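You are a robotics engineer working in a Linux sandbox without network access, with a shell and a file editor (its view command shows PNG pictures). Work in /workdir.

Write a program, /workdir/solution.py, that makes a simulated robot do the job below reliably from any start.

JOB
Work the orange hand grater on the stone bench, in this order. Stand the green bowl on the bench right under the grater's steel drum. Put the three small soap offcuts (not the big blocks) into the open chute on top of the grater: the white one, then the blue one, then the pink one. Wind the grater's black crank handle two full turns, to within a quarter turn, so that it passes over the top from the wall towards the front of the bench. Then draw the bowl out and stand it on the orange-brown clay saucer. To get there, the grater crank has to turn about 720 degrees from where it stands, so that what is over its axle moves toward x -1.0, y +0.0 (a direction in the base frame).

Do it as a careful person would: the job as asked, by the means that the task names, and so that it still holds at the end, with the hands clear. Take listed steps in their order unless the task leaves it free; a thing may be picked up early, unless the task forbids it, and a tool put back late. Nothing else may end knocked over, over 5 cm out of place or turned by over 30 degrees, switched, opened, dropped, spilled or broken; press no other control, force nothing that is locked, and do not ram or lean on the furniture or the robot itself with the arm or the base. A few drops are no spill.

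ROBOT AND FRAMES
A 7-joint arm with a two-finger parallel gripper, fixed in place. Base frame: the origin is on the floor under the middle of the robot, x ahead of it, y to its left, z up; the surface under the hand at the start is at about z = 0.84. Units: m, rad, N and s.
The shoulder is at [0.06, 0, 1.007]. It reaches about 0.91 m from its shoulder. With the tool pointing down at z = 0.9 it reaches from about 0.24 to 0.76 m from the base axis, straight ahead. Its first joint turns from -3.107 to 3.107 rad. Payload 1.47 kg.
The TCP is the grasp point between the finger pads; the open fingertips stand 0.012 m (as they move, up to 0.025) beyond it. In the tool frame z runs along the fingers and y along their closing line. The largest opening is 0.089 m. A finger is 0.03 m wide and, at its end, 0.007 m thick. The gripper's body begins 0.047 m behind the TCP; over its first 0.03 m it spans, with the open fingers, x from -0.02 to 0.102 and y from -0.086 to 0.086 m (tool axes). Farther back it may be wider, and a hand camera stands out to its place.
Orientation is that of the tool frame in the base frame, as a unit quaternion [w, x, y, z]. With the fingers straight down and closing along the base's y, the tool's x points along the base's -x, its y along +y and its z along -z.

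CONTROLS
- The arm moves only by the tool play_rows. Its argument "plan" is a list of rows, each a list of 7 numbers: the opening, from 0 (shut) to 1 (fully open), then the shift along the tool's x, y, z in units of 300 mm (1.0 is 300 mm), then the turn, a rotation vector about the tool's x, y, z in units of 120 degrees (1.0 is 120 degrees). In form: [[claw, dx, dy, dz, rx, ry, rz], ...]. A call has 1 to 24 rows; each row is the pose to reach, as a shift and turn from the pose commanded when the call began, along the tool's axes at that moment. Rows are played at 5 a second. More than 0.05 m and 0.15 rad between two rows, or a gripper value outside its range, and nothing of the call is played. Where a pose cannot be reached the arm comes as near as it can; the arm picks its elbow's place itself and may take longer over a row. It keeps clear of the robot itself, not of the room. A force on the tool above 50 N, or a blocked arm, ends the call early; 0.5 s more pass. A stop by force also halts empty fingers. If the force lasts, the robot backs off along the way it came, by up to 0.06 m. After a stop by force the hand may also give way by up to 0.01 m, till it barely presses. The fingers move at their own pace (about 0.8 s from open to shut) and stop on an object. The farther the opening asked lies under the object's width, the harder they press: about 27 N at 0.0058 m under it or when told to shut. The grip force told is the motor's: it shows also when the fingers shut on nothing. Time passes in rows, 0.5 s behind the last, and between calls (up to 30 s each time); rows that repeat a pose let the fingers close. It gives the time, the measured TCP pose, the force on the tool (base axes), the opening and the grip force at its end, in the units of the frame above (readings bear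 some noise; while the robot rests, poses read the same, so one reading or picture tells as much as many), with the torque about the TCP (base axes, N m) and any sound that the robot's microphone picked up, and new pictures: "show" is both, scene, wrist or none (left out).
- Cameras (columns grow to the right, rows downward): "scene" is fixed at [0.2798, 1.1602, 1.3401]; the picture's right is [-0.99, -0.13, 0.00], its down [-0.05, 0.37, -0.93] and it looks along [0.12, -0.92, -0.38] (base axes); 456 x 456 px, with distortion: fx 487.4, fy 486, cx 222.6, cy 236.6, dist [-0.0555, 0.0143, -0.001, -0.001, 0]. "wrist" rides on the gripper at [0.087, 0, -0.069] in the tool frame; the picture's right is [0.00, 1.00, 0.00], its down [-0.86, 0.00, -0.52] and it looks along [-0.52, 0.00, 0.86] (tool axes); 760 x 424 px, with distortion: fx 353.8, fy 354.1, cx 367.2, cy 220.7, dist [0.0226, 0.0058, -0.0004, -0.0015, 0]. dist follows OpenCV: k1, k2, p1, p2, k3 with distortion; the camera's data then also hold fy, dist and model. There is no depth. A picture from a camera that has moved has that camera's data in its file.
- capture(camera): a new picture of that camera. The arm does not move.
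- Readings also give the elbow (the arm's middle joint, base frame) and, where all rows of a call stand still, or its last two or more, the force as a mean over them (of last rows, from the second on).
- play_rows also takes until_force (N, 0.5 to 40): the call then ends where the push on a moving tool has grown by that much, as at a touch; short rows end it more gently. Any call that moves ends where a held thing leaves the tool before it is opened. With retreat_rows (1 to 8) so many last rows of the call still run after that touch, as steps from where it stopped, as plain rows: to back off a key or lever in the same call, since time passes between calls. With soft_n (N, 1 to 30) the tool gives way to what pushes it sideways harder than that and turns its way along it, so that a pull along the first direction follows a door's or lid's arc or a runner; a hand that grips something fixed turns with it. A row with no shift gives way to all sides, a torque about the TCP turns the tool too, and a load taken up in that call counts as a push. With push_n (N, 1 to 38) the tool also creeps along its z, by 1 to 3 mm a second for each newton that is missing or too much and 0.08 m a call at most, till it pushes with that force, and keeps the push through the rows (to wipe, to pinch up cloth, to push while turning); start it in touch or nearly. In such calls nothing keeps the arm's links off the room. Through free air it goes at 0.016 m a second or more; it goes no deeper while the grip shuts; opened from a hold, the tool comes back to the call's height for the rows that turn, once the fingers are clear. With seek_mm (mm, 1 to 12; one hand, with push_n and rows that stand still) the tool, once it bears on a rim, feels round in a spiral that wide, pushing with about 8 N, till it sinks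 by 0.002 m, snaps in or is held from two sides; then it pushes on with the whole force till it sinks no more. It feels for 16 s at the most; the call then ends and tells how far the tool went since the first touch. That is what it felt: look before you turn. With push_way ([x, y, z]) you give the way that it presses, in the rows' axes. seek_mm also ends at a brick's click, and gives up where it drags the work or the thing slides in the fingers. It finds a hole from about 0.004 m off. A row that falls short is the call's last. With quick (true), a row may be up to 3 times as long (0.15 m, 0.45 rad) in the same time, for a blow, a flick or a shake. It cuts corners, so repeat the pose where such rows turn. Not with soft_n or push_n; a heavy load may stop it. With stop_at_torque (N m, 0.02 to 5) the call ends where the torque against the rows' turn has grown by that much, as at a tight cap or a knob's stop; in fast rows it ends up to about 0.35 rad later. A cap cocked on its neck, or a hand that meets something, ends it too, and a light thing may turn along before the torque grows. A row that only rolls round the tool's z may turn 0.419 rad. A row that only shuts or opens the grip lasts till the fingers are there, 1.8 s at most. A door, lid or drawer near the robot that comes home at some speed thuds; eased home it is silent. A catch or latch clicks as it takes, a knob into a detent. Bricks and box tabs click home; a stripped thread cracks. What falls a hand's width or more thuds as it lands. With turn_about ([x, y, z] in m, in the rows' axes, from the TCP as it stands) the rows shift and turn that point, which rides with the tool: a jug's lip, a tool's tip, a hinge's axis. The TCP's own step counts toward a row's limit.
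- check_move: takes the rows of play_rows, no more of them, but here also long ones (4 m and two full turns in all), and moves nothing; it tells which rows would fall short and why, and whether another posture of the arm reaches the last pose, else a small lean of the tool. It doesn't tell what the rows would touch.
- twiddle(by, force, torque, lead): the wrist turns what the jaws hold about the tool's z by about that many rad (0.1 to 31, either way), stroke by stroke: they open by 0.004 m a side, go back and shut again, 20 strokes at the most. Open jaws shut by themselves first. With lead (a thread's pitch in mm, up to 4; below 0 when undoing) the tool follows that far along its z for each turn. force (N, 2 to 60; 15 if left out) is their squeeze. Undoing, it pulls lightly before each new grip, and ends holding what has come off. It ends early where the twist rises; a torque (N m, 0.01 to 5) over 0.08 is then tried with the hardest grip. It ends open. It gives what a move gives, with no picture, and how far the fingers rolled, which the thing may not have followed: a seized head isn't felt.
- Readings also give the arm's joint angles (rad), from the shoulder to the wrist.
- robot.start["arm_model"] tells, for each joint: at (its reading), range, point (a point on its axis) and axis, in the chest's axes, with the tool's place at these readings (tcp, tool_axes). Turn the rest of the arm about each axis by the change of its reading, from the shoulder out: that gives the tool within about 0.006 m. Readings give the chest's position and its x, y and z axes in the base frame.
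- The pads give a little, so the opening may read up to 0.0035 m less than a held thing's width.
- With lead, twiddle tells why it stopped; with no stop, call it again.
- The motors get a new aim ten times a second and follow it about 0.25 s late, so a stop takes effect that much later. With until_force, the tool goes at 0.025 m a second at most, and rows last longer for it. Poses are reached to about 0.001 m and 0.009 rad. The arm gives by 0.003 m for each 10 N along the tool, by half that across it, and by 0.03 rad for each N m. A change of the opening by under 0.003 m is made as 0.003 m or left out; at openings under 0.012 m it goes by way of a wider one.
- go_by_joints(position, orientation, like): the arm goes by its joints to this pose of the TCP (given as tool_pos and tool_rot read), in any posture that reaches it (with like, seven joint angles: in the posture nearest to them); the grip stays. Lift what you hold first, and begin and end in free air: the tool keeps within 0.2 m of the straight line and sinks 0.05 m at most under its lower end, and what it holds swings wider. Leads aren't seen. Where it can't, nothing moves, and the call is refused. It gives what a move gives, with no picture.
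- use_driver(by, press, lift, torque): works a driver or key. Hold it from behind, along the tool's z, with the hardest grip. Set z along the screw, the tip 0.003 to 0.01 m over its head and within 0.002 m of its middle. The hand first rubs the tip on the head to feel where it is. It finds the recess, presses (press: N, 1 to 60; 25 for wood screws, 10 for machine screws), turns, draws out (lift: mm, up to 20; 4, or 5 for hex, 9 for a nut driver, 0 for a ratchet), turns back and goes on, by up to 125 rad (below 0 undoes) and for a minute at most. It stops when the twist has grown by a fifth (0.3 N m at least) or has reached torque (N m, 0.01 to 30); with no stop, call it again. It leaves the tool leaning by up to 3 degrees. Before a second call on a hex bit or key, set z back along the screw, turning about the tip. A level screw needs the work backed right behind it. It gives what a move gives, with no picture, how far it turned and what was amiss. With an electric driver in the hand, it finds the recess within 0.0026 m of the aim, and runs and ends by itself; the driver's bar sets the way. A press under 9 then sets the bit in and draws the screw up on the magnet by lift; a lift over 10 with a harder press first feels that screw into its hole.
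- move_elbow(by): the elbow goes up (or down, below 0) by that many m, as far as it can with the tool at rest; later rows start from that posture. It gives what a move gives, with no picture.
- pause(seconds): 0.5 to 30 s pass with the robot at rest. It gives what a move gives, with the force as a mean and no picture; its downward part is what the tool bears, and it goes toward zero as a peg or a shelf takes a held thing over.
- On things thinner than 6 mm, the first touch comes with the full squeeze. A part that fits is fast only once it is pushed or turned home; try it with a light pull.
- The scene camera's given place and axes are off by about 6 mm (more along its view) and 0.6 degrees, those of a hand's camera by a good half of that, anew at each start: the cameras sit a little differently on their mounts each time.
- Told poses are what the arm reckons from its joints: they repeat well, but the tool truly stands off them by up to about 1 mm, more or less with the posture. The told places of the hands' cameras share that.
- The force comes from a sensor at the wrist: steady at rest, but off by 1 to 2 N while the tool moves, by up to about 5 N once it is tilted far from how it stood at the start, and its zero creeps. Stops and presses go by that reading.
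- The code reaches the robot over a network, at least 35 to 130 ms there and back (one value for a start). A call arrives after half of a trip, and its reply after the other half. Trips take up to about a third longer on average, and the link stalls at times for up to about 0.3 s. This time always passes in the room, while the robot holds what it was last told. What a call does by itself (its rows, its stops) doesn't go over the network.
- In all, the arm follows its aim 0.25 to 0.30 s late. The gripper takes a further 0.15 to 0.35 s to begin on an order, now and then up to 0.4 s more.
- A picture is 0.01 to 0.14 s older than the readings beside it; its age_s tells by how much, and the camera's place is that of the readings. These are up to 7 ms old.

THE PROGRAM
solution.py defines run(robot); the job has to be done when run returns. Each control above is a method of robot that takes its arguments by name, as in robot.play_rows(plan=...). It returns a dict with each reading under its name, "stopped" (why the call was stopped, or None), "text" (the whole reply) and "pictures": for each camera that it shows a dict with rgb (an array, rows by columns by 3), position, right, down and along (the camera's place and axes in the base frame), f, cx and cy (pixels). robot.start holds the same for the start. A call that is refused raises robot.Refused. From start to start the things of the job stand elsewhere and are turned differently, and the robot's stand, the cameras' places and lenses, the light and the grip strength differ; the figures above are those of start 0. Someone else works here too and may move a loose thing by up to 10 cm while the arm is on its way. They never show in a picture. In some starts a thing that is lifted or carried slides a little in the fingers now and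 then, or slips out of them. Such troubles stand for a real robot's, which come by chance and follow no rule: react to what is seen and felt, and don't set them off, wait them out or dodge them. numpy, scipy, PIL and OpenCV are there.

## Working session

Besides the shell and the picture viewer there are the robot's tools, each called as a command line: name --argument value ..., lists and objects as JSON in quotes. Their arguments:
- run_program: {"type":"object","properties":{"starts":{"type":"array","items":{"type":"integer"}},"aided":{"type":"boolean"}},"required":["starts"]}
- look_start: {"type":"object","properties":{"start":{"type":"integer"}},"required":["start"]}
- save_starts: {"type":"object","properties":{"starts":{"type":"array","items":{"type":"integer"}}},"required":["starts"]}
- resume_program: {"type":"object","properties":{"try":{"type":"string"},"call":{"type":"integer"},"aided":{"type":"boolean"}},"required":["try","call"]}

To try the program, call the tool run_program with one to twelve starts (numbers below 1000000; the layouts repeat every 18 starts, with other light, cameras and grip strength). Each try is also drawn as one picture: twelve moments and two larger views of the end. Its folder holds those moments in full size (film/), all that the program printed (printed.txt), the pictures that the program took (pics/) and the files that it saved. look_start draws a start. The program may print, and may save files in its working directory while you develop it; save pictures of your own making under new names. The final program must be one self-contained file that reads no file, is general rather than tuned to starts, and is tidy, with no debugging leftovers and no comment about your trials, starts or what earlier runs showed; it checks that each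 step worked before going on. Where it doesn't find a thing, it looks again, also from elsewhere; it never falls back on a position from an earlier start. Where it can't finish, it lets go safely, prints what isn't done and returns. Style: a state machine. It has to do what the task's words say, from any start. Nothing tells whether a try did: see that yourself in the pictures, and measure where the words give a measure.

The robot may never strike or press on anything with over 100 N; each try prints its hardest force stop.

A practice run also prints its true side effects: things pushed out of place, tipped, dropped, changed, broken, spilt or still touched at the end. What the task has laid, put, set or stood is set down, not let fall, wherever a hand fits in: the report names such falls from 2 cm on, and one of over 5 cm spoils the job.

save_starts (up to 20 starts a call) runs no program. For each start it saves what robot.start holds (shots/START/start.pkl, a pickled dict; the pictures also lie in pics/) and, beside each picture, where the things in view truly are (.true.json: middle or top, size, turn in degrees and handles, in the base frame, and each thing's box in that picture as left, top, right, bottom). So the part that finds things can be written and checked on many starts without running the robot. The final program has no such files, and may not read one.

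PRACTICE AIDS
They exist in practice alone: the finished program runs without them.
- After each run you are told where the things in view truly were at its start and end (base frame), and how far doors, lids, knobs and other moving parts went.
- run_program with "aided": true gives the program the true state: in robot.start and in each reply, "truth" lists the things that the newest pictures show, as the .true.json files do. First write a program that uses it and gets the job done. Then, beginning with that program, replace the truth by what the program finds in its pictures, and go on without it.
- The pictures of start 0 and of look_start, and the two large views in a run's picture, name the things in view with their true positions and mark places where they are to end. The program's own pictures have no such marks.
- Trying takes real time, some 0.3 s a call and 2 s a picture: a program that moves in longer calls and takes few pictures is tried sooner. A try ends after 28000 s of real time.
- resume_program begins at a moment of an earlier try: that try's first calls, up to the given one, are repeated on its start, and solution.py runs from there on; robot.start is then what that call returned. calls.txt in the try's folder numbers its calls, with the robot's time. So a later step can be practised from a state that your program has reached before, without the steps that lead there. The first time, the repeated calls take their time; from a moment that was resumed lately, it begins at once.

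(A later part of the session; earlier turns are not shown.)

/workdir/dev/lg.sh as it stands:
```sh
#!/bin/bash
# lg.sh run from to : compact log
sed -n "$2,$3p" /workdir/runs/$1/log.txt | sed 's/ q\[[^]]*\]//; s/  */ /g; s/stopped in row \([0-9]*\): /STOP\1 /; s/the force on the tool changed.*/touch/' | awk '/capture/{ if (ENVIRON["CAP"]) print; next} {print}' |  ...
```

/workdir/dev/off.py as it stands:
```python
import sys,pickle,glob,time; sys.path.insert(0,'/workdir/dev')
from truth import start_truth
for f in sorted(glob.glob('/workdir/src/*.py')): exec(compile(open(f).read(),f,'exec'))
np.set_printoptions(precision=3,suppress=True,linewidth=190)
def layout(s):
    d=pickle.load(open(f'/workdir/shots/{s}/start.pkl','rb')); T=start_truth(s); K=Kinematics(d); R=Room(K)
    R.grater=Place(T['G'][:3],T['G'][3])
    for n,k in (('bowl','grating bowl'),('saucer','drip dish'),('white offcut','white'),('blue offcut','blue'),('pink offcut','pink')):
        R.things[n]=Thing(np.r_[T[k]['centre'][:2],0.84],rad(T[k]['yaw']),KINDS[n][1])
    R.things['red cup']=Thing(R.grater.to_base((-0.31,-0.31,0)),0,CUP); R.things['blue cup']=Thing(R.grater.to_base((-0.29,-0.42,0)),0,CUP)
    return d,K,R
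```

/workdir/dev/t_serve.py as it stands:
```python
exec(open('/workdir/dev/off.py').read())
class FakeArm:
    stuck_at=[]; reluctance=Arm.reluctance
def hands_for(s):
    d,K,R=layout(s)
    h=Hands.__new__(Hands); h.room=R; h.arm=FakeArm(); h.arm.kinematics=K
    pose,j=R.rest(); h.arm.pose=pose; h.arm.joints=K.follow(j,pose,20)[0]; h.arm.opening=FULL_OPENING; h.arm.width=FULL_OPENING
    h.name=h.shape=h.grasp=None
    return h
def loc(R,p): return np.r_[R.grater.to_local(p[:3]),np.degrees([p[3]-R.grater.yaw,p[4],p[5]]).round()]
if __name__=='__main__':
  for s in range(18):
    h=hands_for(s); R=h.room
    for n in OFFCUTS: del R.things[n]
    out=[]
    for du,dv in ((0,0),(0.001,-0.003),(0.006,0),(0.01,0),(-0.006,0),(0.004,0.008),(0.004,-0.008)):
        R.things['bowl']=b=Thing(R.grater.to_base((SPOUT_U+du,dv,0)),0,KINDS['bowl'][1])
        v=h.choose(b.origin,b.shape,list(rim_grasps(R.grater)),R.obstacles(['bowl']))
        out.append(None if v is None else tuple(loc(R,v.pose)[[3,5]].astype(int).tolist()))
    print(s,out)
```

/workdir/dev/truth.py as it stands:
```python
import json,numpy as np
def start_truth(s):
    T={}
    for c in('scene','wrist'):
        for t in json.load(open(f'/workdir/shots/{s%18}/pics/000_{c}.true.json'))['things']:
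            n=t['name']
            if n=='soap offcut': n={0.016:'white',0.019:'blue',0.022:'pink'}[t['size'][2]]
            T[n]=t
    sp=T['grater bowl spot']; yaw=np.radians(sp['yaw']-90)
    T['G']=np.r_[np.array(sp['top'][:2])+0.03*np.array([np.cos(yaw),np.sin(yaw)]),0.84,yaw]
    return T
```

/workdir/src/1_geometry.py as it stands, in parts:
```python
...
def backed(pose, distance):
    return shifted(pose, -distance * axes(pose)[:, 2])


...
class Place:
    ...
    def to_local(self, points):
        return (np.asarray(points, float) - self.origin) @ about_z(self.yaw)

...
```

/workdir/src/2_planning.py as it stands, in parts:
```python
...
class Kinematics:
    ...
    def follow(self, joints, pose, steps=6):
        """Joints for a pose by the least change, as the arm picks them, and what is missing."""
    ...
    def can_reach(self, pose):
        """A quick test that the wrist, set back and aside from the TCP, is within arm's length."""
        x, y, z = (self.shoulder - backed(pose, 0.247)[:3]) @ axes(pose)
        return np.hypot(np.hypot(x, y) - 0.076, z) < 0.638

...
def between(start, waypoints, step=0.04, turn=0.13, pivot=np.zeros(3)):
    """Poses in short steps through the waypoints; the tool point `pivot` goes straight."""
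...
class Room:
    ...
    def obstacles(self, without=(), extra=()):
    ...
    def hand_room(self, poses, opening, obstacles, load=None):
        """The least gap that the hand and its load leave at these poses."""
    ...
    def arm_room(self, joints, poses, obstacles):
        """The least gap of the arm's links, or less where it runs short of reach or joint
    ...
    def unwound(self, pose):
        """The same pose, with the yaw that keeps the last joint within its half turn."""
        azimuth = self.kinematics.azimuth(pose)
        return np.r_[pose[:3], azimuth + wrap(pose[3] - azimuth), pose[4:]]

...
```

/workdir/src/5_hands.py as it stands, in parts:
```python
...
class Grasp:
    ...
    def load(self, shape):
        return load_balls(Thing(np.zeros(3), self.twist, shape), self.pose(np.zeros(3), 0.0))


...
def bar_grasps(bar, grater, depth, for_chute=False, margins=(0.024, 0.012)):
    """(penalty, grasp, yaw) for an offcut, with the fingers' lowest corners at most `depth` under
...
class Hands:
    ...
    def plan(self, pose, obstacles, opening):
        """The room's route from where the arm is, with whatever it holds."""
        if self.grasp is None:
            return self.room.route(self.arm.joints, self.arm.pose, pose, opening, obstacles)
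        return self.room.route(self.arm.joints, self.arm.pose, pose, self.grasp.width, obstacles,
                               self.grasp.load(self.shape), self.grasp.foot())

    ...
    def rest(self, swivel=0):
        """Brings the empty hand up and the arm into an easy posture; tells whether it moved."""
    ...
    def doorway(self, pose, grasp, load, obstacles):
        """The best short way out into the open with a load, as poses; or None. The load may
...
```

run_program --starts '[1025,1014,1018,1020,1021,1016]'

```text
start 1025: the program ran to its end; ended at 420 s after 203 calls; force stops 0; side effects: none; picture: runs/025_start1025/film.png
truly, at the start (base frame, m): grating bowl middle [0.264, -0.115, 0.87], turned -41.0 degrees; grater bowl spot top [0.506, -0.266, 0.84], turned 45.0 degrees; soap offcut middle [0.711, -0.168, 0.848], turned 114.0 degrees; grater chute top [0.527, -0.287, 1.089], turned 45.0 degrees; soap offcut middle [0.167, -0.347, 0.849], turned -103.0 degrees; soap offcut middle [0.161, -0.441, 0.851], turned -51.0 degrees; grater crank middle [0.525, -0.296, 1.04], turned to -0.0 degrees (shut 0.0, open 360.0); drip dish middle [0.473, 0.029, 0.847], turned 29.0 degrees; doser gate lever middle [0.314, -0.476, 1.092], turned to -0.0 degrees (shut 0.0, open 60.0)
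truly, at the end (base frame, m): grating bowl middle [0.264, -0.115, 0.87], turned -41.0 degrees; grater bowl spot top [0.506, -0.266, 0.84], turned 45.0 degrees; soap offcut middle [0.711, -0.168, 0.848], turned 114.0 degrees; soap offcut middle [0.167, -0.347, 0.849], turned -103.0 degrees; soap offcut middle [0.161, -0.441, 0.851], turned -51.0 degrees; grater crank middle [0.525, -0.296, 1.04], turned to -0.0 degrees (shut 0.0, open 360.0); drip dish middle [0.473, 0.029, 0.847], turned 29.0 degrees
truly, parts that move: grater crank turns from 0 (shut) to 360 (open) degrees: -0 at the start, -0 to -0 on the way, -0 at the end; doser gate lever turns from 0 (shut) to 60 (open) degrees: -0 at the start, -0 to -0 on the way, -0 at the end; doser lever turns from 0 (shut) to 46 (open) degrees: -0 at the start, -0 to -0 on the way, -0 at the end; soap press lever turns from 0 (shut) to 82 (open) degrees: -0 at the start, -0 to -0 on the way, -0 at the end; right soap bench drawer slides from 0 (shut) to 321 (open) mm: 0 at the start, 0 to 0 on the way, 0 at the end
make_room: the hand doesn't fit round the white offcut
make_room: the hand doesn't fit round the white offcut
make_room: the hand doesn't fit round the white offcut
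make_room: the hand doesn't fit round the white offcut
make_room: the hand doesn't fit round the white offcut
make_room: the hand doesn't fit round the white offcut
make_room: the hand doesn't fit round the white offcut
make_room: the hand doesn't fit round the white offcut
make_room: the hand doesn't fit round the white offcut
make_room: the hand doesn't fit round the white offcut
make_room: the hand doesn't fit round the white offcut
make_room: the hand doesn't fit round the white offcut
make_room: the hand doesn't fit round the white offcut
make_room: the hand doesn't fit round the white offcut
make_room: the hand doesn't fit round the white offcut
make_room: the hand doesn't fit round the white offcut
make_room: the hand doesn't fit round the white offcut
make_room: the hand doesn't fit round the white offcut
make_room: the hand doesn't fit round the white offcut
make_room: the hand doesn't fit round the white offcut
Not done: the bowl under the drum; the white offcut into the chute; the blue offcut into the chute; the pink offcut into the chute; two turns of the crank; the bowl onto the saucer

start 1014: the program ran to its end; ended at 516 s after 258 calls; force stops 0; side effects: none; picture: runs/025_start1014/film.png
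truly, at the start (base frame, m): grating bowl middle [0.395, 0.379, 0.87], turned -157.0 degrees; grater bowl spot top [0.596, 0.27, 0.84], turned 90.0 degrees; soap offcut middle [0.572, 0.417, 0.848], turned 129.0 degrees; grater chute top [0.626, 0.27, 1.089], turned 90.0 degrees; soap offcut middle [0.352, 0.232, 0.849], turned 164.0 degrees; soap offcut middle [0.267, 0.266, 0.851], turned -109.0 degrees; grater crank middle [0.63, 0.262, 1.04], turned to -0.0 degrees (shut 0.0, open 360.0); drip dish middle [0.319, 0.603, 0.847], turned -25.0 degrees; doser gate lever middle [0.609, -0.015, 1.092], turned to -0.0 degrees (shut 0.0, open 60.0)
truly, at the end (base frame, m): grating bowl middle [0.315, 0.603, 0.874], turned -155.0 degrees; grater bowl spot top [0.596, 0.27, 0.84], turned 90.0 degrees; soap offcut middle [0.615, 0.236, 1.096], turned -180.0 degrees; soap offcut middle [0.615, 0.271, 1.097], turned -180.0 degrees; grater crank middle [0.63, 0.262, 1.04], turned to 720.2 degrees (shut 0.0, open 360.0); drip dish middle [0.319, 0.603, 0.847], turned -25.0 degrees; doser gate lever middle [0.609, -0.015, 1.092], turned to -0.0 degrees (shut 0.0, open 60.0); powder pot middle [0.316, -0.04, 0.88], turned 90.0 degrees; doser lever middle [0.693, -0.132, 1.203], turned to -0.0 degrees (shut 0.0, open 46.0)
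truly, parts that move: grater crank turns from 0 (shut) to 360 (open) degrees: -0 at the start, -0.2 to 720.2 on the way, 720.2 at the end; doser gate lever turns from 0 (shut) to 60 (open) degrees: -0 at the start, -0 to -0 on the way, -0 at the end; doser lever turns from 0 (shut) to 46 (open) degrees: -0 at the start, -0 to -0 on the way, -0 at the end; soap press lever turns from 0 (shut) to 82 (open) degrees: -0 at the start, -0 to -0 on the way, -0 at the end; melter valve turns from 0 (shut) to 90 (open) degrees: 0 at the start, 0 to 0 on the way, 0 at the end; right soap bench drawer slides from 0 (shut) to 321 (open) mm: 0 at the start, 0 to 0 on the way, 0 at the end; middle soap bench drawer slides from 0 (shut) to 321 (open) mm: 0 at the start, 0 to 0 on the way, 0 at the end
feed: stopped in row 3: the held thing left the tool; the commanded pose is now the measured one
The job is done.

start 1018: the program ran to its end; ended at 500 s after 242 calls; force stops 0; side effects: none; picture: runs/025_start1018/film.png
truly, at the start (base frame, m): grating bowl middle [0.404, -0.05, 0.87], turned 136.0 degrees; grater bowl spot top [0.612, -0.231, 0.84], turned 45.0 degrees; soap offcut middle [0.559, -0.192, 0.848], turned -133.0 degrees; grater chute top [0.634, -0.252, 1.089], turned 45.0 degrees; soap offcut middle [0.322, -0.149, 0.849], turned 87.0 degrees; soap offcut middle [0.413, -0.368, 0.851], turned 80.0 degrees; grater crank middle [0.631, -0.261, 1.04], turned to -0.0 degrees (shut 0.0, open 360.0); drip dish middle [0.544, 0.095, 0.847], turned 169.0 degrees; doser gate lever middle [0.42, -0.441, 1.092], turned to -0.0 degrees (shut 0.0, open 60.0); powder pot middle [0.195, -0.252, 0.88], turned 45.0 degrees; doser lever middle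 [0.396, -0.583, 1.203], turned to -0.0 degrees (shut 0.0, open 46.0)
truly, at the end (base frame, m): grating bowl middle [0.54, 0.097, 0.874], turned 134.0 degrees; grater bowl spot top [0.612, -0.231, 0.84], turned 45.0 degrees; soap offcut middle [0.601, -0.269, 1.096], turned 135.0 degrees; soap offcut middle [0.626, -0.245, 1.097], turned -45.0 degrees; grater crank middle [0.631, -0.261, 1.04], turned to 719.1 degrees (shut 0.0, open 360.0); drip dish middle [0.544, 0.095, 0.847], turned 169.0 degrees; doser gate lever middle [0.42, -0.441, 1.092], turned to -0.0 degrees (shut 0.0, open 60.0); powder pot middle [0.195, -0.252, 0.88], turned 45.0 degrees
truly, parts that move: grater crank turns from 0 (shut) to 360 (open) degrees: -0 at the start, -0 to 719.1 on the way, 719.1 at the end; doser gate lever turns from 0 (shut) to 60 (open) degrees: -0 at the start, -0 to -0 on the way, -0 at the end; doser lever turns from 0 (shut) to 46 (open) degrees: -0 at the start, -0 to -0 on the way, -0 at the end; soap press lever turns from 0 (shut) to 82 (open) degrees: -0 at the start, -0 to -0 on the way, -0 at the end; melter valve turns from 0 (shut) to 90 (open) degrees: 0 at the start, 0 to 0 on the way, 0 at the end; right soap bench drawer slides from 0 (shut) to 321 (open) mm: 0 at the start, 0 to 0 on the way, 0 at the end
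The job is done.

start 1020: the program ran to its end; ended at 481 s after 240 calls; force stops 0; side effects: none; picture: runs/025_start1020/film.png
truly, at the start (base frame, m): grating bowl middle [0.362, 0.157, 0.87], turned -65.0 degrees; grater bowl spot top [0.646, 0.22, 0.84], turned 90.0 degrees; soap offcut middle [0.555, 0.105, 0.848], turned 87.0 degrees; grater chute top [0.676, 0.22, 1.089], turned 90.0 degrees; soap offcut middle [0.318, 0.016, 0.849], turned 123.0 degrees; soap offcut middle [0.567, 0.208, 0.851], turned -70.0 degrees; grater crank middle [0.68, 0.212, 1.04], turned to -0.0 degrees (shut 0.0, open 360.0); drip dish middle [0.428, 0.408, 0.847], turned -84.0 degrees; doser gate lever middle [0.659, -0.065, 1.092], turned to -0.0 degrees (shut 0.0, open 60.0)
truly, at the end (base frame, m): grating bowl middle [0.425, 0.408, 0.874], turned -49.0 degrees; grater bowl spot top [0.646, 0.22, 0.84], turned 90.0 degrees; soap offcut middle [0.665, 0.186, 1.096], turned 0.0 degrees; soap offcut middle [0.665, 0.22, 1.097], turned 0.0 degrees; grater crank middle [0.68, 0.212, 1.04], turned to 719.7 degrees (shut 0.0, open 360.0); drip dish middle [0.428, 0.408, 0.847], turned -84.0 degrees; doser gate lever middle [0.659, -0.065, 1.092], turned to -0.0 degrees (shut 0.0, open 60.0); powder pot middle [0.366, -0.09, 0.88], turned 90.0 degrees
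truly, parts that move: grater crank turns from 0 (shut) to 360 (open) degrees: -0 at the start, -0 to 719.7 on the way, 719.7 at the end; doser gate lever turns from 0 (shut) to 60 (open) degrees: -0 at the start, -0 to -0 on the way, -0 at the end; doser lever turns from 0 (shut) to 46 (open) degrees: -0 at the start, -0 to -0 on the way, -0 at the end; soap press lever turns from 0 (shut) to 82 (open) degrees: -0 at the start, -0 to -0 on the way, -0 at the end; melter valve turns from 0 (shut) to 90 (open) degrees: 0 at the start, 0 to 0 on the way, 0 at the end; right soap bench drawer slides from 0 (shut) to 321 (open) mm: 0 at the start, 0 to 0 on the way, 0 at the end; middle soap bench drawer slides from 0 (shut) to 321 (open) mm: 0 at the start, 0 to 0 on the way, 0 at the end
The job is done.

start 1021: the program ran to its end; ended at 573 s after 283 calls; force stops 0; side effects: none; picture: runs/025_start1021/film.png
truly, at the start (base frame, m): grating bowl middle [0.376, 0.409, 0.87], turned 180.0 degrees; grater bowl spot top [0.646, 0.22, 0.84], turned 90.0 degrees; soap offcut middle [0.586, 0.171, 0.848], turned -112.0 degrees; grater chute top [0.676, 0.22, 1.089], turned 90.0 degrees; soap offcut middle [0.308, 0.041, 0.849], turned -3.0 degrees; soap offcut middle [0.517, 0.242, 0.851], turned -52.0 degrees; grater crank middle [0.68, 0.212, 1.04], turned to -0.0 degrees (shut 0.0, open 360.0); drip dish middle [0.534, 0.44, 0.847], turned 90.0 degrees
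truly, at the end (base frame, m): grating bowl middle [0.531, 0.441, 0.874], turned -174.0 degrees; grater bowl spot top [0.646, 0.22, 0.84], turned 90.0 degrees; soap offcut middle [0.665, 0.185, 1.096], turned 0.0 degrees; soap offcut middle [0.665, 0.22, 1.097], turned 0.0 degrees; grater crank middle [0.68, 0.212, 1.04], turned to 718.9 degrees (shut 0.0, open 360.0); drip dish middle [0.534, 0.44, 0.847], turned 90.0 degrees; doser gate lever middle [0.659, -0.065, 1.092], turned to -0.0 degrees (shut 0.0, open 60.0); powder pot middle [0.366, -0.09, 0.88], turned 90.0 degrees
truly, parts that move: grater crank turns from 0 (shut) to 360 (open) degrees: -0 at the start, -0 to 718.9 on the way, 718.9 at the end; doser gate lever turns from 0 (shut) to 60 (open) degrees: -0 at the start, -0 to -0 on the way, -0 at the end; doser lever turns from 0 (shut) to 46 (open) degrees: -0 at the start, -0 to -0 on the way, -0 at the end; soap press lever turns from 0 (shut) to 82 (open) degrees: -0 at the start, -0 to -0 on the way, -0 at the end; melter valve turns from 0 (shut) to 90 (open) degrees: 0 at the start, 0 to 0 on the way, 0 at the end; right soap bench drawer slides from 0 (shut) to 321 (open) mm: 0 at the start, 0 to 0 on the way, 0 at the end
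feed: stopped in row 9: the held thing left the tool; the commanded pose is now the measured one
feed: stopped in row 5: the held thing left the tool; the commanded pose is now the measured one
The job is done.

start 1016: the program ran to its end; ended at 618 s after 322 calls; force stops 0; side effects: none; picture: runs/025_start1016/film.png
truly, at the start (base frame, m): grating bowl middle [0.357, 0.21, 0.87], turned 106.0 degrees; grater bowl spot top [0.646, 0.17, 0.84], turned 90.0 degrees; soap offcut middle [0.579, 0.241, 0.848], turned 112.0 degrees; soap offcut middle [0.387, 0.065, 0.849], turned -10.0 degrees; soap offcut middle [0.407, -0.045, 0.851], turned -103.0 degrees; grater crank middle [0.68, 0.162, 1.04], turned to -0.0 degrees (shut 0.0, open 360.0); drip dish middle [0.368, 0.435, 0.847], turned 127.0 degrees; doser gate lever middle [0.659, -0.115, 1.092], turned to -0.0 degrees (shut 0.0, open 60.0); powder pot middle [0.366, -0.14, 0.88], turned 90.0 degrees
truly, at the end (base frame, m): grating bowl middle [0.363, 0.436, 0.874], turned 107.0 degrees; grater bowl spot top [0.646, 0.17, 0.84], turned 90.0 degrees; soap offcut middle [0.665, 0.136, 1.096], turned 0.0 degrees; soap offcut middle [0.665, 0.171, 1.098], turned -180.0 degrees; grater crank middle [0.68, 0.162, 1.04], turned to 718.0 degrees (shut 0.0, open 360.0); drip dish middle [0.368, 0.435, 0.847], turned 127.0 degrees; doser gate lever middle [0.659, -0.115, 1.092], turned to -0.0 degrees (shut 0.0, open 60.0); powder pot middle [0.366, -0.14, 0.88], turned 90.0 degrees
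truly, parts that move: grater crank turns from 0 (shut) to 360 (open) degrees: -0 at the start, -0 to 718 on the way, 718 at the end; doser gate lever turns from 0 (shut) to 60 (open) degrees: -0 at the start, -0 to -0 on the way, -0 at the end; doser lever turns from 0 (shut) to 46 (open) degrees: -0 at the start, -0 to -0 on the way, -0 at the end; soap press lever turns from 0 (shut) to 82 (open) degrees: -0 at the start, -0 to -0 on the way, -0 at the end; melter valve turns from 0 (shut) to 90 (open) degrees: 0 at the start, 0 to 0 on the way, 0 at the end; right soap bench drawer slides from 0 (shut) to 321 (open) mm: 0 at the start, 0 to 0 on the way, 0 at the end
find_grater: the grater can't be seen
feed: the fingers didn't close on the white offcut as they should
feed: stopped in row 17: the held thing left the tool; the commanded pose is now the measured one
The job is done.
```

```bash
cd /workdir; head -c 3500 runs/025_start1025/calls.txt; ls runs/025_start1025/pics | head -40 | tr '\n' ' '; echo; W=200 dev/lg.sh 024_start89 30 100; cat dev/t_cover.py; cat dev/data.py
```

```text
1 0.1 s capture
2 0.2 s capture
3 4.8 s go_by_joints
4 6.7 s play_rows
5 6.8 s capture
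6 9.7 s play_rows
7 9.8 s capture
8 12.4 s play_rows
9 12.4 s capture
10 15.1 s play_rows
11 15.1 s capture
12 17.6 s play_rows
13 17.6 s capture
14 27.8 s play_rows
15 29.5 s go_by_joints
16 30.7 s play_rows
17 30.7 s capture
18 37.0 s play_rows
19 37.0 s capture
20 43.0 s play_rows
21 43.0 s capture
22 47.8 s play_rows
23 49.9 s go_by_joints
24 50.0 s capture
25 54.3 s play_rows
26 55.6 s go_by_joints
27 57.0 s play_rows
28 58.9 s go_by_joints
29 61.4 s play_rows
30 62.7 s go_by_joints
31 67.6 s play_rows
32 68.8 s play_rows
33 68.8 s capture
34 73.2 s play_rows
35 74.5 s go_by_joints
36 75.9 s play_rows
37 77.8 s go_by_joints
38 80.2 s play_rows
39 81.5 s go_by_joints
40 86.1 s play_rows
41 87.1 s play_rows
42 87.2 s capture
43 91.4 s play_rows
44 92.8 s go_by_joints
45 94.2 s play_rows
46 96.1 s go_by_joints
47 98.5 s play_rows
48 99.9 s go_by_joints
49 104.3 s play_rows
50 105.5 s play_rows
51 105.6 s capture
52 109.9 s play_rows
53 111.2 s go_by_joints
54 112.7 s play_rows
55 114.5 s go_by_joints
56 116.9 s play_rows
57 118.3 s go_by_joints
58 122.7 s play_rows
59 123.8 s play_rows
60 123.9 s capture
61 128.2 s play_rows
62 129.5 s go_by_joints
63 130.9 s play_rows
64 132.8 s go_by_joints
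65 135.2 s play_rows
66 136.7 s go_by_joints
67 141.3 s play_rows
68 142.5 s play_rows
69 142.6 s capture
70 146.8 s play_rows
71 148.1 s go_by_joints
72 149.5 s play_rows
73 151.4 s go_by_joints
74 153.8 s play_rows
75 155.1 s go_by_joints
76 159.7 s play_rows
77 160.9 s play_rows
78 160.9 s capture
79 165.4 s play_rows
80 166.8 s go_by_joints
81 168.2 s play_rows
82 170.1 s go_by_joints
83 172.5 s play_rows
84 173.8 s go_by_joints
85 178.4 s play_rows
86 179.6 s play_rows
87 179.7 s capture
88 183.8 s play_rows
89 185.2 s go_by_joints
90 186.6 s play_rows
91 188.4 s go_by_joints
92 190.9 s play_rows
93 192.2 s go_by_joints
94 196.6 s play_rows
95 197.8 s play_rows
96 197.9 s capture
97 202.0 s play_rows
98 203.3 s go_by_joints
99 204.7 s play_rows
100 206.6 s go_by_joints
101 209.1 s play_rows
102 210.4 s go_by_joints
103 214.8 s play_rows
104 216.0 s play_rows
105 216.1 s capture
106 220.4 s play_rows
107 221.7 s go_by_joints
108 223.1 s play_rows
109 225.0 s go_by_joints
110 227.4 s play_rows
111 228.7 s go_by_joints
112 233.1 s play_rows
113 234.3 s play_rows
114 234.3 s capture
115 238.5 s play_rows
116 239.8 s go_by_joints
117 241.2 s play_rows
118 243.1 s go_by_joints
119 245.5 s play_rows
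120 246.8 s go_by_joints
121 251.5 s play_rows
122 252.8 s play_rows
123 252.9 s capture
124 257.2 s play_rows
125 258.6 s go_by_joints
126 260.0 s play_rows
127 261.9 s go_by_joints
128 264.3 s play_rows
129 265.6 s go_by_joints
130 270.0 s play_rows
131 271.1 s play_rows
132 271.2 s capture
133 275.4 s play_rows
134 276.8 s go_by_joints
135 278.2 s play_rows
136 280.0 s go_by_joints
137 282.6 s play_rows
138 283.9 s go_by_joints
139 288.3 s play_rows
140 289.4 s play_rows
141 289.5 s capture
142 293.6 s play_rows
143 294.9 s go_by_joints
144 296.3 s play_rows
145 298.2 s go_by_joints
146 300.8 s play_rows
147 302.1 s go_by_joints
148 306.5 s play_rows
149 307.7 s play_rows
150 307.8 s capture
151 312.1 s play_rows
152 313.4 s go_by_joints
153 314.8 s play_rows
154 316.6 s go_by_joints
155 319.1 s play_rows
156 320.4 s go_by_joints
157 324.8 s play_rows
158 325.8 s play_rows
159 325.9 s capture
160 330.0 s play_rows
161 331.4 s go_by_joints
162 332.9 s play_rows
163 000_scene.json 000_scene.png 000_wrist.json 000_wrist.png 001_scene.json 001_scene.png 002_wrist.json 002_wrist.png 006_wrist.json 006_wrist.png 008_wrist.json 008_wrist.png 011_wrist.json 011_wrist.png 013_wrist.json 013_wrist.png 016_wrist.json 016_wrist.png 021_wrist.json 021_wrist.png 024_wrist.json 024_wrist.png 027_wrist.json 027_wrist.png 031_wrist.json 031_wrist.png 043_wrist.json 043_wrist.png 055_wrist.json 055_wrist.png 067_wrist.json 067_wrist.png 079_wrist.json 079_wrist.png 090_wrist.json 090_wrist.png 101_wrist.json 101_wrist.png 112_wrist.json 112_wrist.png 
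== rest
#14 t25 n13 [-0.214 -0.047 0.421 14. 20. -0. ] w0.0887 F[-1.6 -0.2 1. ] 
#15 go_by_joints {'position': [0.3430681137561323, -0.16980318527561025, 1.26], 'orientation': [0.046354773207713994, 0.9490704092369875, -0.2628909825454105, 0.16734671974050525], 'like': [-0.5404463
#16 t28 n3 [-0.233 -0. 0.438 -0. 25. 0. ] w0.0887 F[-1.5 -0.3 0.9] 
 see bowl [-0.307 -0.066 0. ] yaw 46 s1.00 h0.0595 err 2.9
 see saucer [-0.261 0.182 0. ] yaw 47 s1.00 h0.012 err 4.8
 see pink offcut [-0.149 -0.368 0. ] yaw -7 s1.00 h0.022 err 1.3
 see blue offcut [-0.211 -0.297 0. ] yaw -58 s1.00 h0.019 err 1.3
 see white offcut [0.045 0.213 0. ] yaw -17 s0.80 h0.016 err 2.4
#18 t33 n8 [-0.285 0.257 0.301 25. 43. -0. ] w0.0887 F[-1.7 -0.2 1.5] 
 see saucer [-0.261 0.186 0. ] yaw 45 s1.00 h0.012 err 2.1
 see white offcut [0.044 0.216 0. ] yaw -21 s0.96 h0.016 err 0.5
#20 t38 n13 [ -0.255 -0.255 0.345 -10. 39. 0. ] w0.0887 F[-2. 0. 1.5] 
 see pink offcut [-0.15 -0.369 0. ] yaw -4 s1.00 h0.022 err 1.7
 see blue offcut [-0.212 -0.298 0. ] yaw -58 s1.00 h0.019 err 1.8
== make_room
== choose
== rest 0
#22 t43 n6 [-0.213 -0.048 0.42 14. 20. 0. ] w0.0887 F[-1. -0.1 0.7] 
#23 go_by_joints {'position': [0.3430681137561323, -0.16980318527561025, 1.26], 'orientation': [0.046354773207713994, 0.9490704092369875, -0.2628909825454105, 0.16734671974050525], 'like': [-0.5404463
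== choose
== shift_offcut white offcut
== pick white offcut
== rest
 see bowl [-0.306 -0.066 0. ] yaw 48 s1.00 h0.0595 err 3.3
 see saucer [-0.261 0.181 0. ] yaw 48 s1.00 h0.012 err 5.2
 see pink offcut [-0.149 -0.367 0. ] yaw -6 s1.00 h0.022 err 1.3
 see blue offcut [-0.211 -0.297 0. ] yaw -58 s1.00 h0.019 err 1.2
== choose
 visit [ 0.044 0.216 0.025 87. 0. 0. ] open 0.08 door [-0.016 0.216 0.065] 1.1s
== rest 0
== rest 1
#25 t49 n1 [-0.213 -0.046 0.42 14. 20. -0. ] w0.0887 F[-0.9 -0.1 0.8] 
#26 go_by_joints {'position': [0.3430681137561323, -0.16980318527561025, 1.26], 'orientation': [0.046354773207713994, 0.9490704092369875, -0.2628909825454105, 0.16734671974050525], 'like': [0.00955369
== choose
 visit [ 0.044 0.216 0.025 87. 0. 0. ] open 0.08 door [-0.016 0.216 0.065] 0.6s
#27 t53 n2 [-0.214 -0.047 0.42 14. 20. -0. ] w0.0800 F[-1. -0.3 0.8] 
== travel
#28 t58 n20 [ 0.045 0.217 0.116 87. 0. 0. ] w0.0800 F[ 0.1 -0.5 0.4] 
 see white offcut [0.044 0.215 0. ] yaw -27 s0.84 h0.016 err 1.2
== choose
 visit [ 0.044 0.215 0.025 -99. 0. 0. ] open 0.08 door [-0.016 0.215 0.065] 0.6s
== travel
#30 t65 n24 [ -0.17 0.216 0.135 -42. 0. 0. ] w0.0800 F[ 0. -0.4 0.2] 
#31 t69 n14 [ 0.042 0.215 0.116 -99. -0. -0. ] w0.0800 F[ 0.1 -0.5 0.1] 
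 see white offcut [0.044 0.214 0. ] yaw -21 s0.78 h0.016 err 1.6
#33 t72 n2 [ 0.045 0.214 0.07 -93. 0. -0. ] w0.0800 F[ 0. -0.2 0. ] 
#34 t75 n12 [ 0.044 0.214 0.024 -93. 0. -0. ] w0.0800 F[ 0.1 -0.4 -0.1] 6.0 
#35 t77 n2 [ 0.044 0.214 0.025 -93. 0. -0. ] w0.0500 F[ 0.1 -0.4 0.1] 
#36 t79 n8 [ -0.017 0.214 0.065 -93. 0. 0. ] w0.0500 F[-0.2 0. -0.3] 
== put_aside
== choose
 visit [ -0.17 0.32 0.025 -63. 0. 0. ] open 0.08 door [-0.17 0.32 0.05] 0.1s
== travel
#37 t81 n9 [ -0.169 0.32 0.05 -63. -0. 0. ] w0.0500 F[ 0. -0.5 -0.2] 
== set_down
#38 t83 n3 [ -0.171 0.32 0.04 -63. 0. 0. ] w0.0500 F[-0.2 -0.1 -0.2] 6.0 
#39 t85 n14 [ -0.17 0.321 0.025 -63. 0. -0. ] w0.0500 F[ 0.3 -0.5 0.5] 3.0 STOP10 touch
#40 t87 n2 [ -0.17 0.321 0.025 -63. -0. -0. ] w0.0800 F[ 0.1 -0.5 0. ] 
#41 t88 n3 [ -0.17 0.321 0.055 -63. 0. -0. ] w0.0800 F[-0.1 -0.6 -0.1] 
#42 t89 n2 [ -0.171 0.32 0.114 -63. -0. 0. ] w0.0800 F[ 0.2 -0.4 -0.5] 
== choose
 visit [ -0.208 -0.3 0.027 -40. 0. 0. ] open 0.069 door [-0.208 -0.3 0.052] 0.2s
== choose
 visit [-0.145 -0.368 0.03 -6. 0. 0. ] open 0.058 door [-0.145 -0.368 0.055] 0.1s
exec(open('/workdir/dev/t_serve.py').read().split("if __name__")[0])
for s in range(18):
    h=hands_for(s); R=h.room; out=[]
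    bowl=Thing(R.spot(),0,KINDS['bowl'][1])
    for n in OFFCUTS:
        t=R.things[n]; t0=time.time()
        v=h.choose(t.origin,t.shape,list(bar_grasps(t,R.grater,0.016,True)),R.obstacles([n,'bowl'],[bowl])) if t.distance_to(bowl.origin)>0.105 else None
        if v: out.append(f"{n[:4]} direct {loc(R,v.pose)[3]:.0f}"); continue
        v=h.choose(t.origin,t.shape,list(bar_grasps(t,R.grater,0.02,False)),R.obstacles([n]))
        out.append(f"{n[:4]} STAGE {R.grater.to_local(t.origin)[:2]} "+(str(loc(R,v.pose)[3:5]) if v else 'NONE')+f' {time.time()-t0:.1f}s')
    print(s,' | '.join(out))
exec(open('/workdir/dev/off.py').read())
def views_of(s):
    return pickle.load(open(f'/workdir/runs/005_start{s}/views.pkl','rb'))
def pose_of(d):
    w,x,y,z=d['tool_rot']; turn=Rotation.from_quat([x,y,z,w])*Rotation.from_rotvec([np.pi,0,0]); yaw,lean,pitch=turn.as_euler('ZXY'); return np.r_[d['tool_pos'],yaw,-pitch,lean]
def mkview(d,c,cast,mount=np.zeros(6)):
    v=View(d['pictures'][c],cast,mount)
    if c=='wrist': v.hide_fingers(pose_of(d),d['opening'])
    return v
def draw(v,things,sc=1):
    im=np.clip(v.rgb[...,::-1]*255,0,255).astype(np.uint8); im[v.free==0]//=2; im[v.free==0]+=np.array([60,0,60],np.uint8)
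    im=cv2.resize(im,None,fx=sc,fy=sc,interpolation=cv2.INTER_CUBIC)
    for t in things:
        p=(v.project(t.to_base(v.outline(t)[0]))+0.5)*sc-0.5
        for q in p: cv2.circle(im,tuple((q*4).round().astype(int).tolist()),3,(0,255,255),-1,cv2.LINE_AA,2)
    return im
```

View /workdir/runs/025_start1025/film.png

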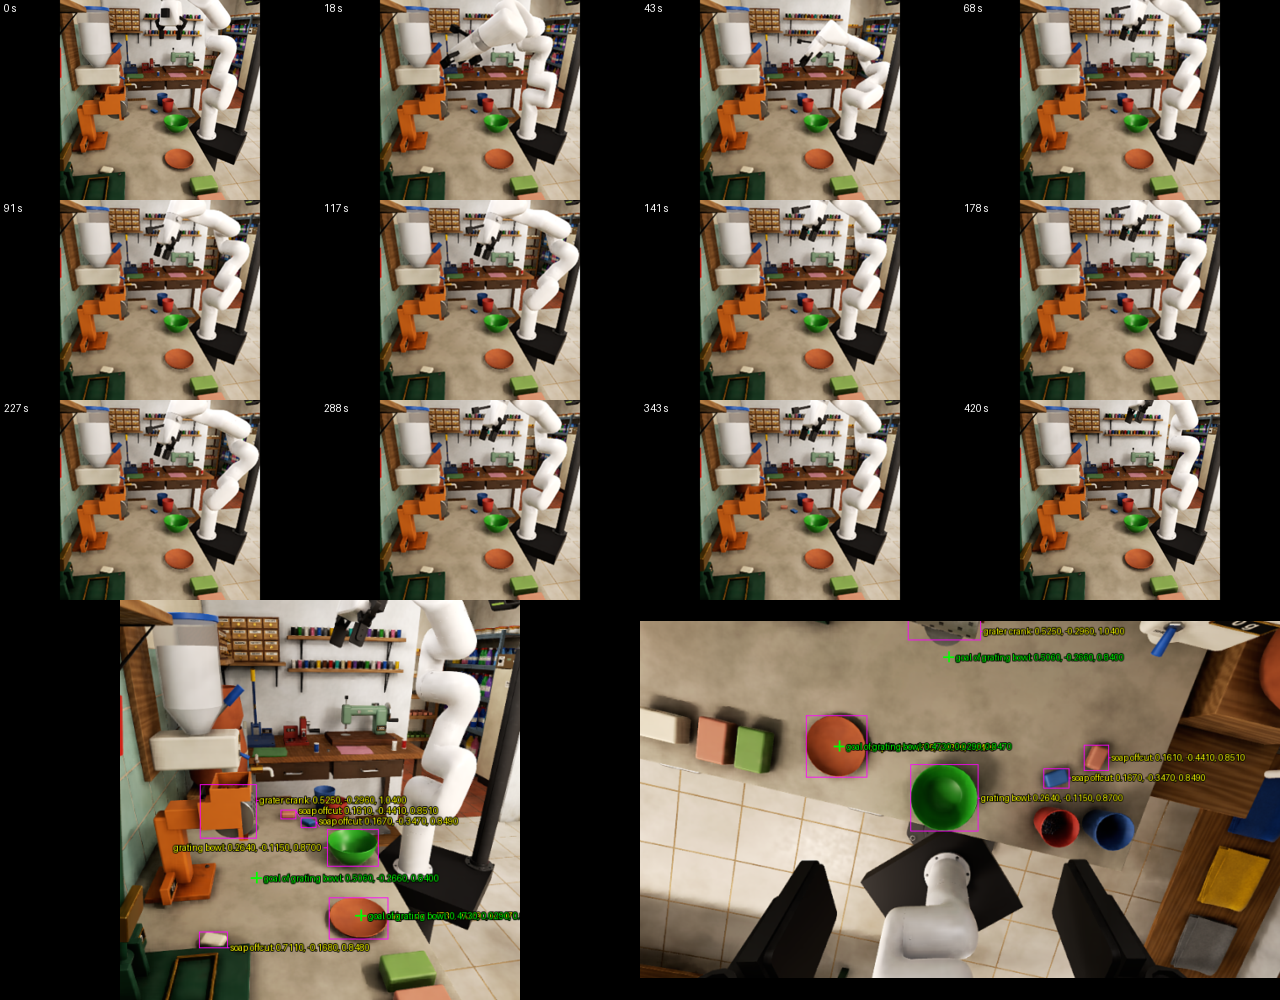

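```bash
cd /workdir && cat dev/t_serve.py dev/off.py; ls shots | tr '\n' ' '
```

```text
exec(open('/workdir/dev/off.py').read())
class FakeArm:
    stuck_at=[]; reluctance=Arm.reluctance
def hands_for(s):
    d,K,R=layout(s)
    h=Hands.__new__(Hands); h.room=R; h.arm=FakeArm(); h.arm.kinematics=K
    pose,j=R.rest(); h.arm.pose=pose; h.arm.joints=K.follow(j,pose,20)[0]; h.arm.opening=FULL_OPENING; h.arm.width=FULL_OPENING
    h.name=h.shape=h.grasp=None
    return h
def loc(R,p): return np.r_[R.grater.to_local(p[:3]),np.degrees([p[3]-R.grater.yaw,p[4],p[5]]).round()]
if __name__=='__main__':
  for s in range(18):
    h=hands_for(s); R=h.room
    for n in OFFCUTS: del R.things[n]
    out=[]
    for du,dv in ((0,0),(0.001,-0.003),(0.006,0),(0.01,0),(-0.006,0),(0.004,0.008),(0.004,-0.008)):
        R.things['bowl']=b=Thing(R.grater.to_base((SPOUT_U+du,dv,0)),0,KINDS['bowl'][1])
        v=h.choose(b.origin,b.shape,list(rim_grasps(R.grater)),R.obstacles(['bowl']))
        out.append(None if v is None else tuple(loc(R,v.pose)[[3,5]].astype(int).tolist()))
    print(s,out)
import sys,pickle,glob,time; sys.path.insert(0,'/workdir/dev')
from truth import start_truth
for f in sorted(glob.glob('/workdir/src/*.py')): exec(compile(open(f).read(),f,'exec'))
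np.set_printoptions(precision=3,suppress=True,linewidth=190)
def layout(s):
    d=pickle.load(open(f'/workdir/shots/{s}/start.pkl','rb')); T=start_truth(s); K=Kinematics(d); R=Room(K)
    R.grater=Place(T['G'][:3],T['G'][3])
    for n,k in (('bowl','grating bowl'),('saucer','drip dish'),('white offcut','white'),('blue offcut','blue'),('pink offcut','pink')):
        R.things[n]=Thing(np.r_[T[k]['centre'][:2],0.84],rad(T[k]['yaw']),KINDS[n][1])
    R.things['red cup']=Thing(R.grater.to_base((-0.31,-0.31,0)),0,CUP); R.things['blue cup']=Thing(R.grater.to_base((-0.29,-0.42,0)),0,CUP)
    return d,K,R
0 1 10 11 12 13 14 15 16 17 2 3 4 5 6 7 8 9 
```

save_starts --starts '[1025,1016,89,71]'

```text
shots/1025: start.pkl, pics/000_scene.true.json, pics/000_wrist.true.json
shots/1016: start.pkl, pics/000_scene.true.json, pics/000_wrist.true.json
shots/89: start.pkl, pics/000_scene.true.json, pics/000_wrist.true.json
shots/71: start.pkl, pics/000_scene.true.json, pics/000_wrist.true.json
```

```bash
cd /workdir && cat > dev/t_w17.py <<'EOF'
exec(open('/workdir/dev/t_serve.py').read().split("if __name__")[0])
s=int(sys.argv[1]); n='white offcut'
h=hands_for(s); R=h.room; K=h.arm.kinematics; t=R.things[n]
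print('shoulder in grater',R.grater.to_local(K.shoulder),'bar',R.grater.to_local(t.origin),np.degrees(t.yaw-R.grater.yaw), 'dist',np.linalg.norm((t.origin-K.shoulder)[:2]))
obs=R.obstacles([n])
rated=[]; cnt=Counter()
for penalty,grasp,yaw in bar_grasps(t,R.grater,0.02):
    pose=R.unwound(grasp.pose(t.origin,yaw)); line=between(backed(pose,0.09),[pose],0.01)
    gap=R.hand_room(line,grasp.opening,obs)
    if not K.can_reach(line[0]): cnt['reach']+=1; continue
    if gap<-0.004: cnt['hand']+=1; continue
    rated.append((penalty-min(gap,0.015),gap,grasp,pose))
print(cnt,len(rated))
for pen,gap,grasp,pose in sorted(rated,key=lambda o:o[0])[:40]:
    door=h.doorway(pose,grasp,grasp.load(t.shape),obs); out=[]
    if door:
        for sw in (0,1,-1):
            rp,j=R.rest(swivel=sw); h.arm.joints=K.follow(j,rp,20)[0]
            way=[backed(pose,0.09),pose,*door]
            g,_,joints=h.plan(way[0],obs,grasp.opening); g2,jj=R.arm_room(joints,between(way[0],way[1:]),obs)
            out.append(f'{1000*g:.0f}/{1000*g2:.0f}')
    print(loc(R,pose),f'open {grasp.opening:.3f} w{grasp.width} gap {1000*gap:.1f}',bool(door),out)
EOF
python dev/t_w17.py 1025; python dev/t_w17.py 89 | head -20
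```

```text
shoulder in grater [-0.533 -0.127  0.167] bar [0.046 0.214 0.   ] 159.0 dist 0.6723250464946253
Counter({'hand': 208, 'reach': 194}) 22
[  0.046   0.214   0.025 -93.      0.      0.   ] open 0.080 w0.05 gap 6.4 True ['6/-20', '6/4', '6/28']
[ 0.046  0.214  0.025 87.     0.     0.   ] open 0.080 w0.05 gap 4.8 True ['5/3', '5/21', '5/-20']
[ 0.046  0.213  0.028 87.    12.     0.   ] open 0.080 w0.05 gap 5.8 True ['7/-33', '7/-14', '7/-53']
[  0.046   0.214   0.025 -93.      0.      0.   ] open 0.068 w0.05 gap 5.7 True ['6/-20', '6/4', '6/28']
[ 0.046  0.214  0.025 87.     0.     0.   ] open 0.068 w0.05 gap 4.8 True ['5/3', '5/21', '5/-20']
[ 0.046  0.213  0.028 87.    12.     0.   ] open 0.068 w0.05 gap 5.8 True ['7/-33', '7/-14', '7/-53']
[ 0.045  0.201  0.028 87.    12.     0.   ] open 0.080 w0.05 gap 6.4 True ['10/-40', '11/-23', '8/-55']
[   0.046    0.214    0.025 -111.       0.       0.   ] open 0.062 w0.05 gap -3.2 True ['-2/-21', '-2/3', '-2/28']
[   0.045    0.212    0.029 -111.     -20.       0.   ] open 0.074 w0.05 gap -1.8 True ['-17/-59', '-14/-47', '3/-14']
[ 0.045  0.201  0.028 87.    12.     0.   ] open 0.068 w0.05 gap 6.4 True ['10/-40', '11/-23', '8/-55']
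[ 0.045  0.212  0.029 69.    25.     0.   ] open 0.074 w0.05 gap -3.3 True ['-18/-37', '-8/-23', '-28/-58']
[  0.046   0.212   0.029 -93.    -20.      0.   ] open 0.080 w0.05 gap -0.9 True ['-12/-63', '-9/-52', '-4/-36']
[ 0.044  0.212  0.029 51.    25.     0.   ] open 0.080 w0.05 gap -3.3 True ['1/-23', '14/2', '-13/-50']
[ 0.045  0.212  0.029 69.    25.     0.   ] open 0.062 w0.05 gap -3.3 True ['-18/-37', '-8/-23', '-28/-58']
[   0.044    0.212    0.029 -129.     -20.       0.   ] open 0.080 w0.05 gap -3.8 True ['15/3', '-5/-30', '21/9']
[  0.046   0.212   0.029 -93.    -20.      0.   ] open 0.068 w0.05 gap -0.9 True ['-12/-63', '-9/-52', '-4/-36']
[   0.041    0.201    0.029 -111.     -20.       0.   ] open 0.074 w0.05 gap -3.2 True ['-16/-61', '-12/-48', '-6/-23']
[ 0.036  0.203  0.029 51.    25.     0.   ] open 0.080 w0.05 gap 0.6 True ['8/-17', '8/4', '-4/-40']
[   0.037    0.203    0.029 -129.     -20.       0.   ] open 0.080 w0.05 gap -0.0 True ['17/0', '0/-30', '18/9']
[   0.041    0.201    0.029 -111.     -20.       0.   ] open 0.062 w0.05 gap -3.2 True ['-16/-61', '-12/-48', '-6/-23']
[ 0.036  0.203  0.029 51.    25.     0.   ] open 0.068 w0.05 gap -1.5 True ['8/-17', '8/4', '-4/-40']
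[   0.037    0.203    0.029 -129.     -20.       0.   ] open 0.068 w0.05 gap -3.4 True ['17/0', '0/-30', '18/9']
shoulder in grater [-0.533 -0.127  0.167] bar [0.046 0.214 0.   ] 159.0 dist 0.672228218794778
Counter({'hand': 208, 'reach': 194}) 22
[  0.046   0.214   0.025 -93.      0.      0.   ] open 0.080 w0.05 gap 6.4 True ['6/-20', '6/4', '6/28']
[ 0.046  0.214  0.025 87.     0.     0.   ] open 0.080 w0.05 gap 4.8 True ['5/3', '5/21', '5/-20']
[ 0.046  0.213  0.028 87.    12.     0.   ] open 0.080 w0.05 gap 5.8 True ['7/-32', '7/-14', '7/-53']
[  0.046   0.214   0.025 -93.      0.      0.   ] open 0.068 w0.05 gap 5.7 True ['6/-20', '6/4', '6/28']
[ 0.046  0.214  0.025 87.     0.     0.   ] open 0.068 w0.05 gap 4.8 True ['5/3', '5/21', '5/-20']
[ 0.046  0.213  0.028 87.    12.     0.   ] open 0.068 w0.05 gap 5.8 True ['7/-32', '7/-14', '7/-53']
[ 0.045  0.201  0.028 87.    12.     0.   ] open 0.080 w0.05 gap 6.4 True ['10/-39', '11/-23', '8/-55']
[   0.046    0.214    0.025 -111.       0.       0.   ] open 0.062 w0.05 gap -3.2 True ['-2/-21', '-2/3', '-2/28']
[   0.045    0.212    0.029 -111.     -20.       0.   ] open 0.074 w0.05 gap -1.8 True ['-17/-59', '-14/-47', '3/-14']
[ 0.045  0.201  0.028 87.    12.     0.   ] open 0.068 w0.05 gap 6.4 True ['10/-39', '11/-23', '8/-55']
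[ 0.045  0.212  0.029 69.    25.     0.   ] open 0.074 w0.05 gap -3.3 True ['-18/-37', '-8/-23', '-28/-58']
[  0.046   0.212   0.029 -93.    -20.      0.   ] open 0.080 w0.05 gap -0.9 True ['-12/-63', '-9/-52', '-4/-36']
[ 0.044  0.212  0.029 51.    25.     0.   ] open 0.080 w0.05 gap -3.3 True ['1/-23', '14/2', '-13/-50']
[ 0.045  0.212  0.029 69.    25.     0.   ] open 0.062 w0.05 gap -3.3 True ['-18/-37', '-8/-23', '-28/-58']
[   0.044    0.212    0.029 -129.     -20.       0.   ] open 0.080 w0.05 gap -3.8 True ['15/3', '-5/-30', '21/9']
[  0.046   0.212   0.029 -93.    -20.      0.   ] open 0.068 w0.05 gap -0.9 True ['-12/-63', '-9/-52', '-4/-36']
[   0.041    0.201    0.029 -111.     -20.       0.   ] open 0.074 w0.05 gap -3.2 True ['-16/-61', '-12/-48', '-6/-23']
[ 0.036  0.203  0.029 51.    25.     0.   ] open 0.080 w0.05 gap 0.6 True ['8/-17', '8/4', '-4/-40']
```

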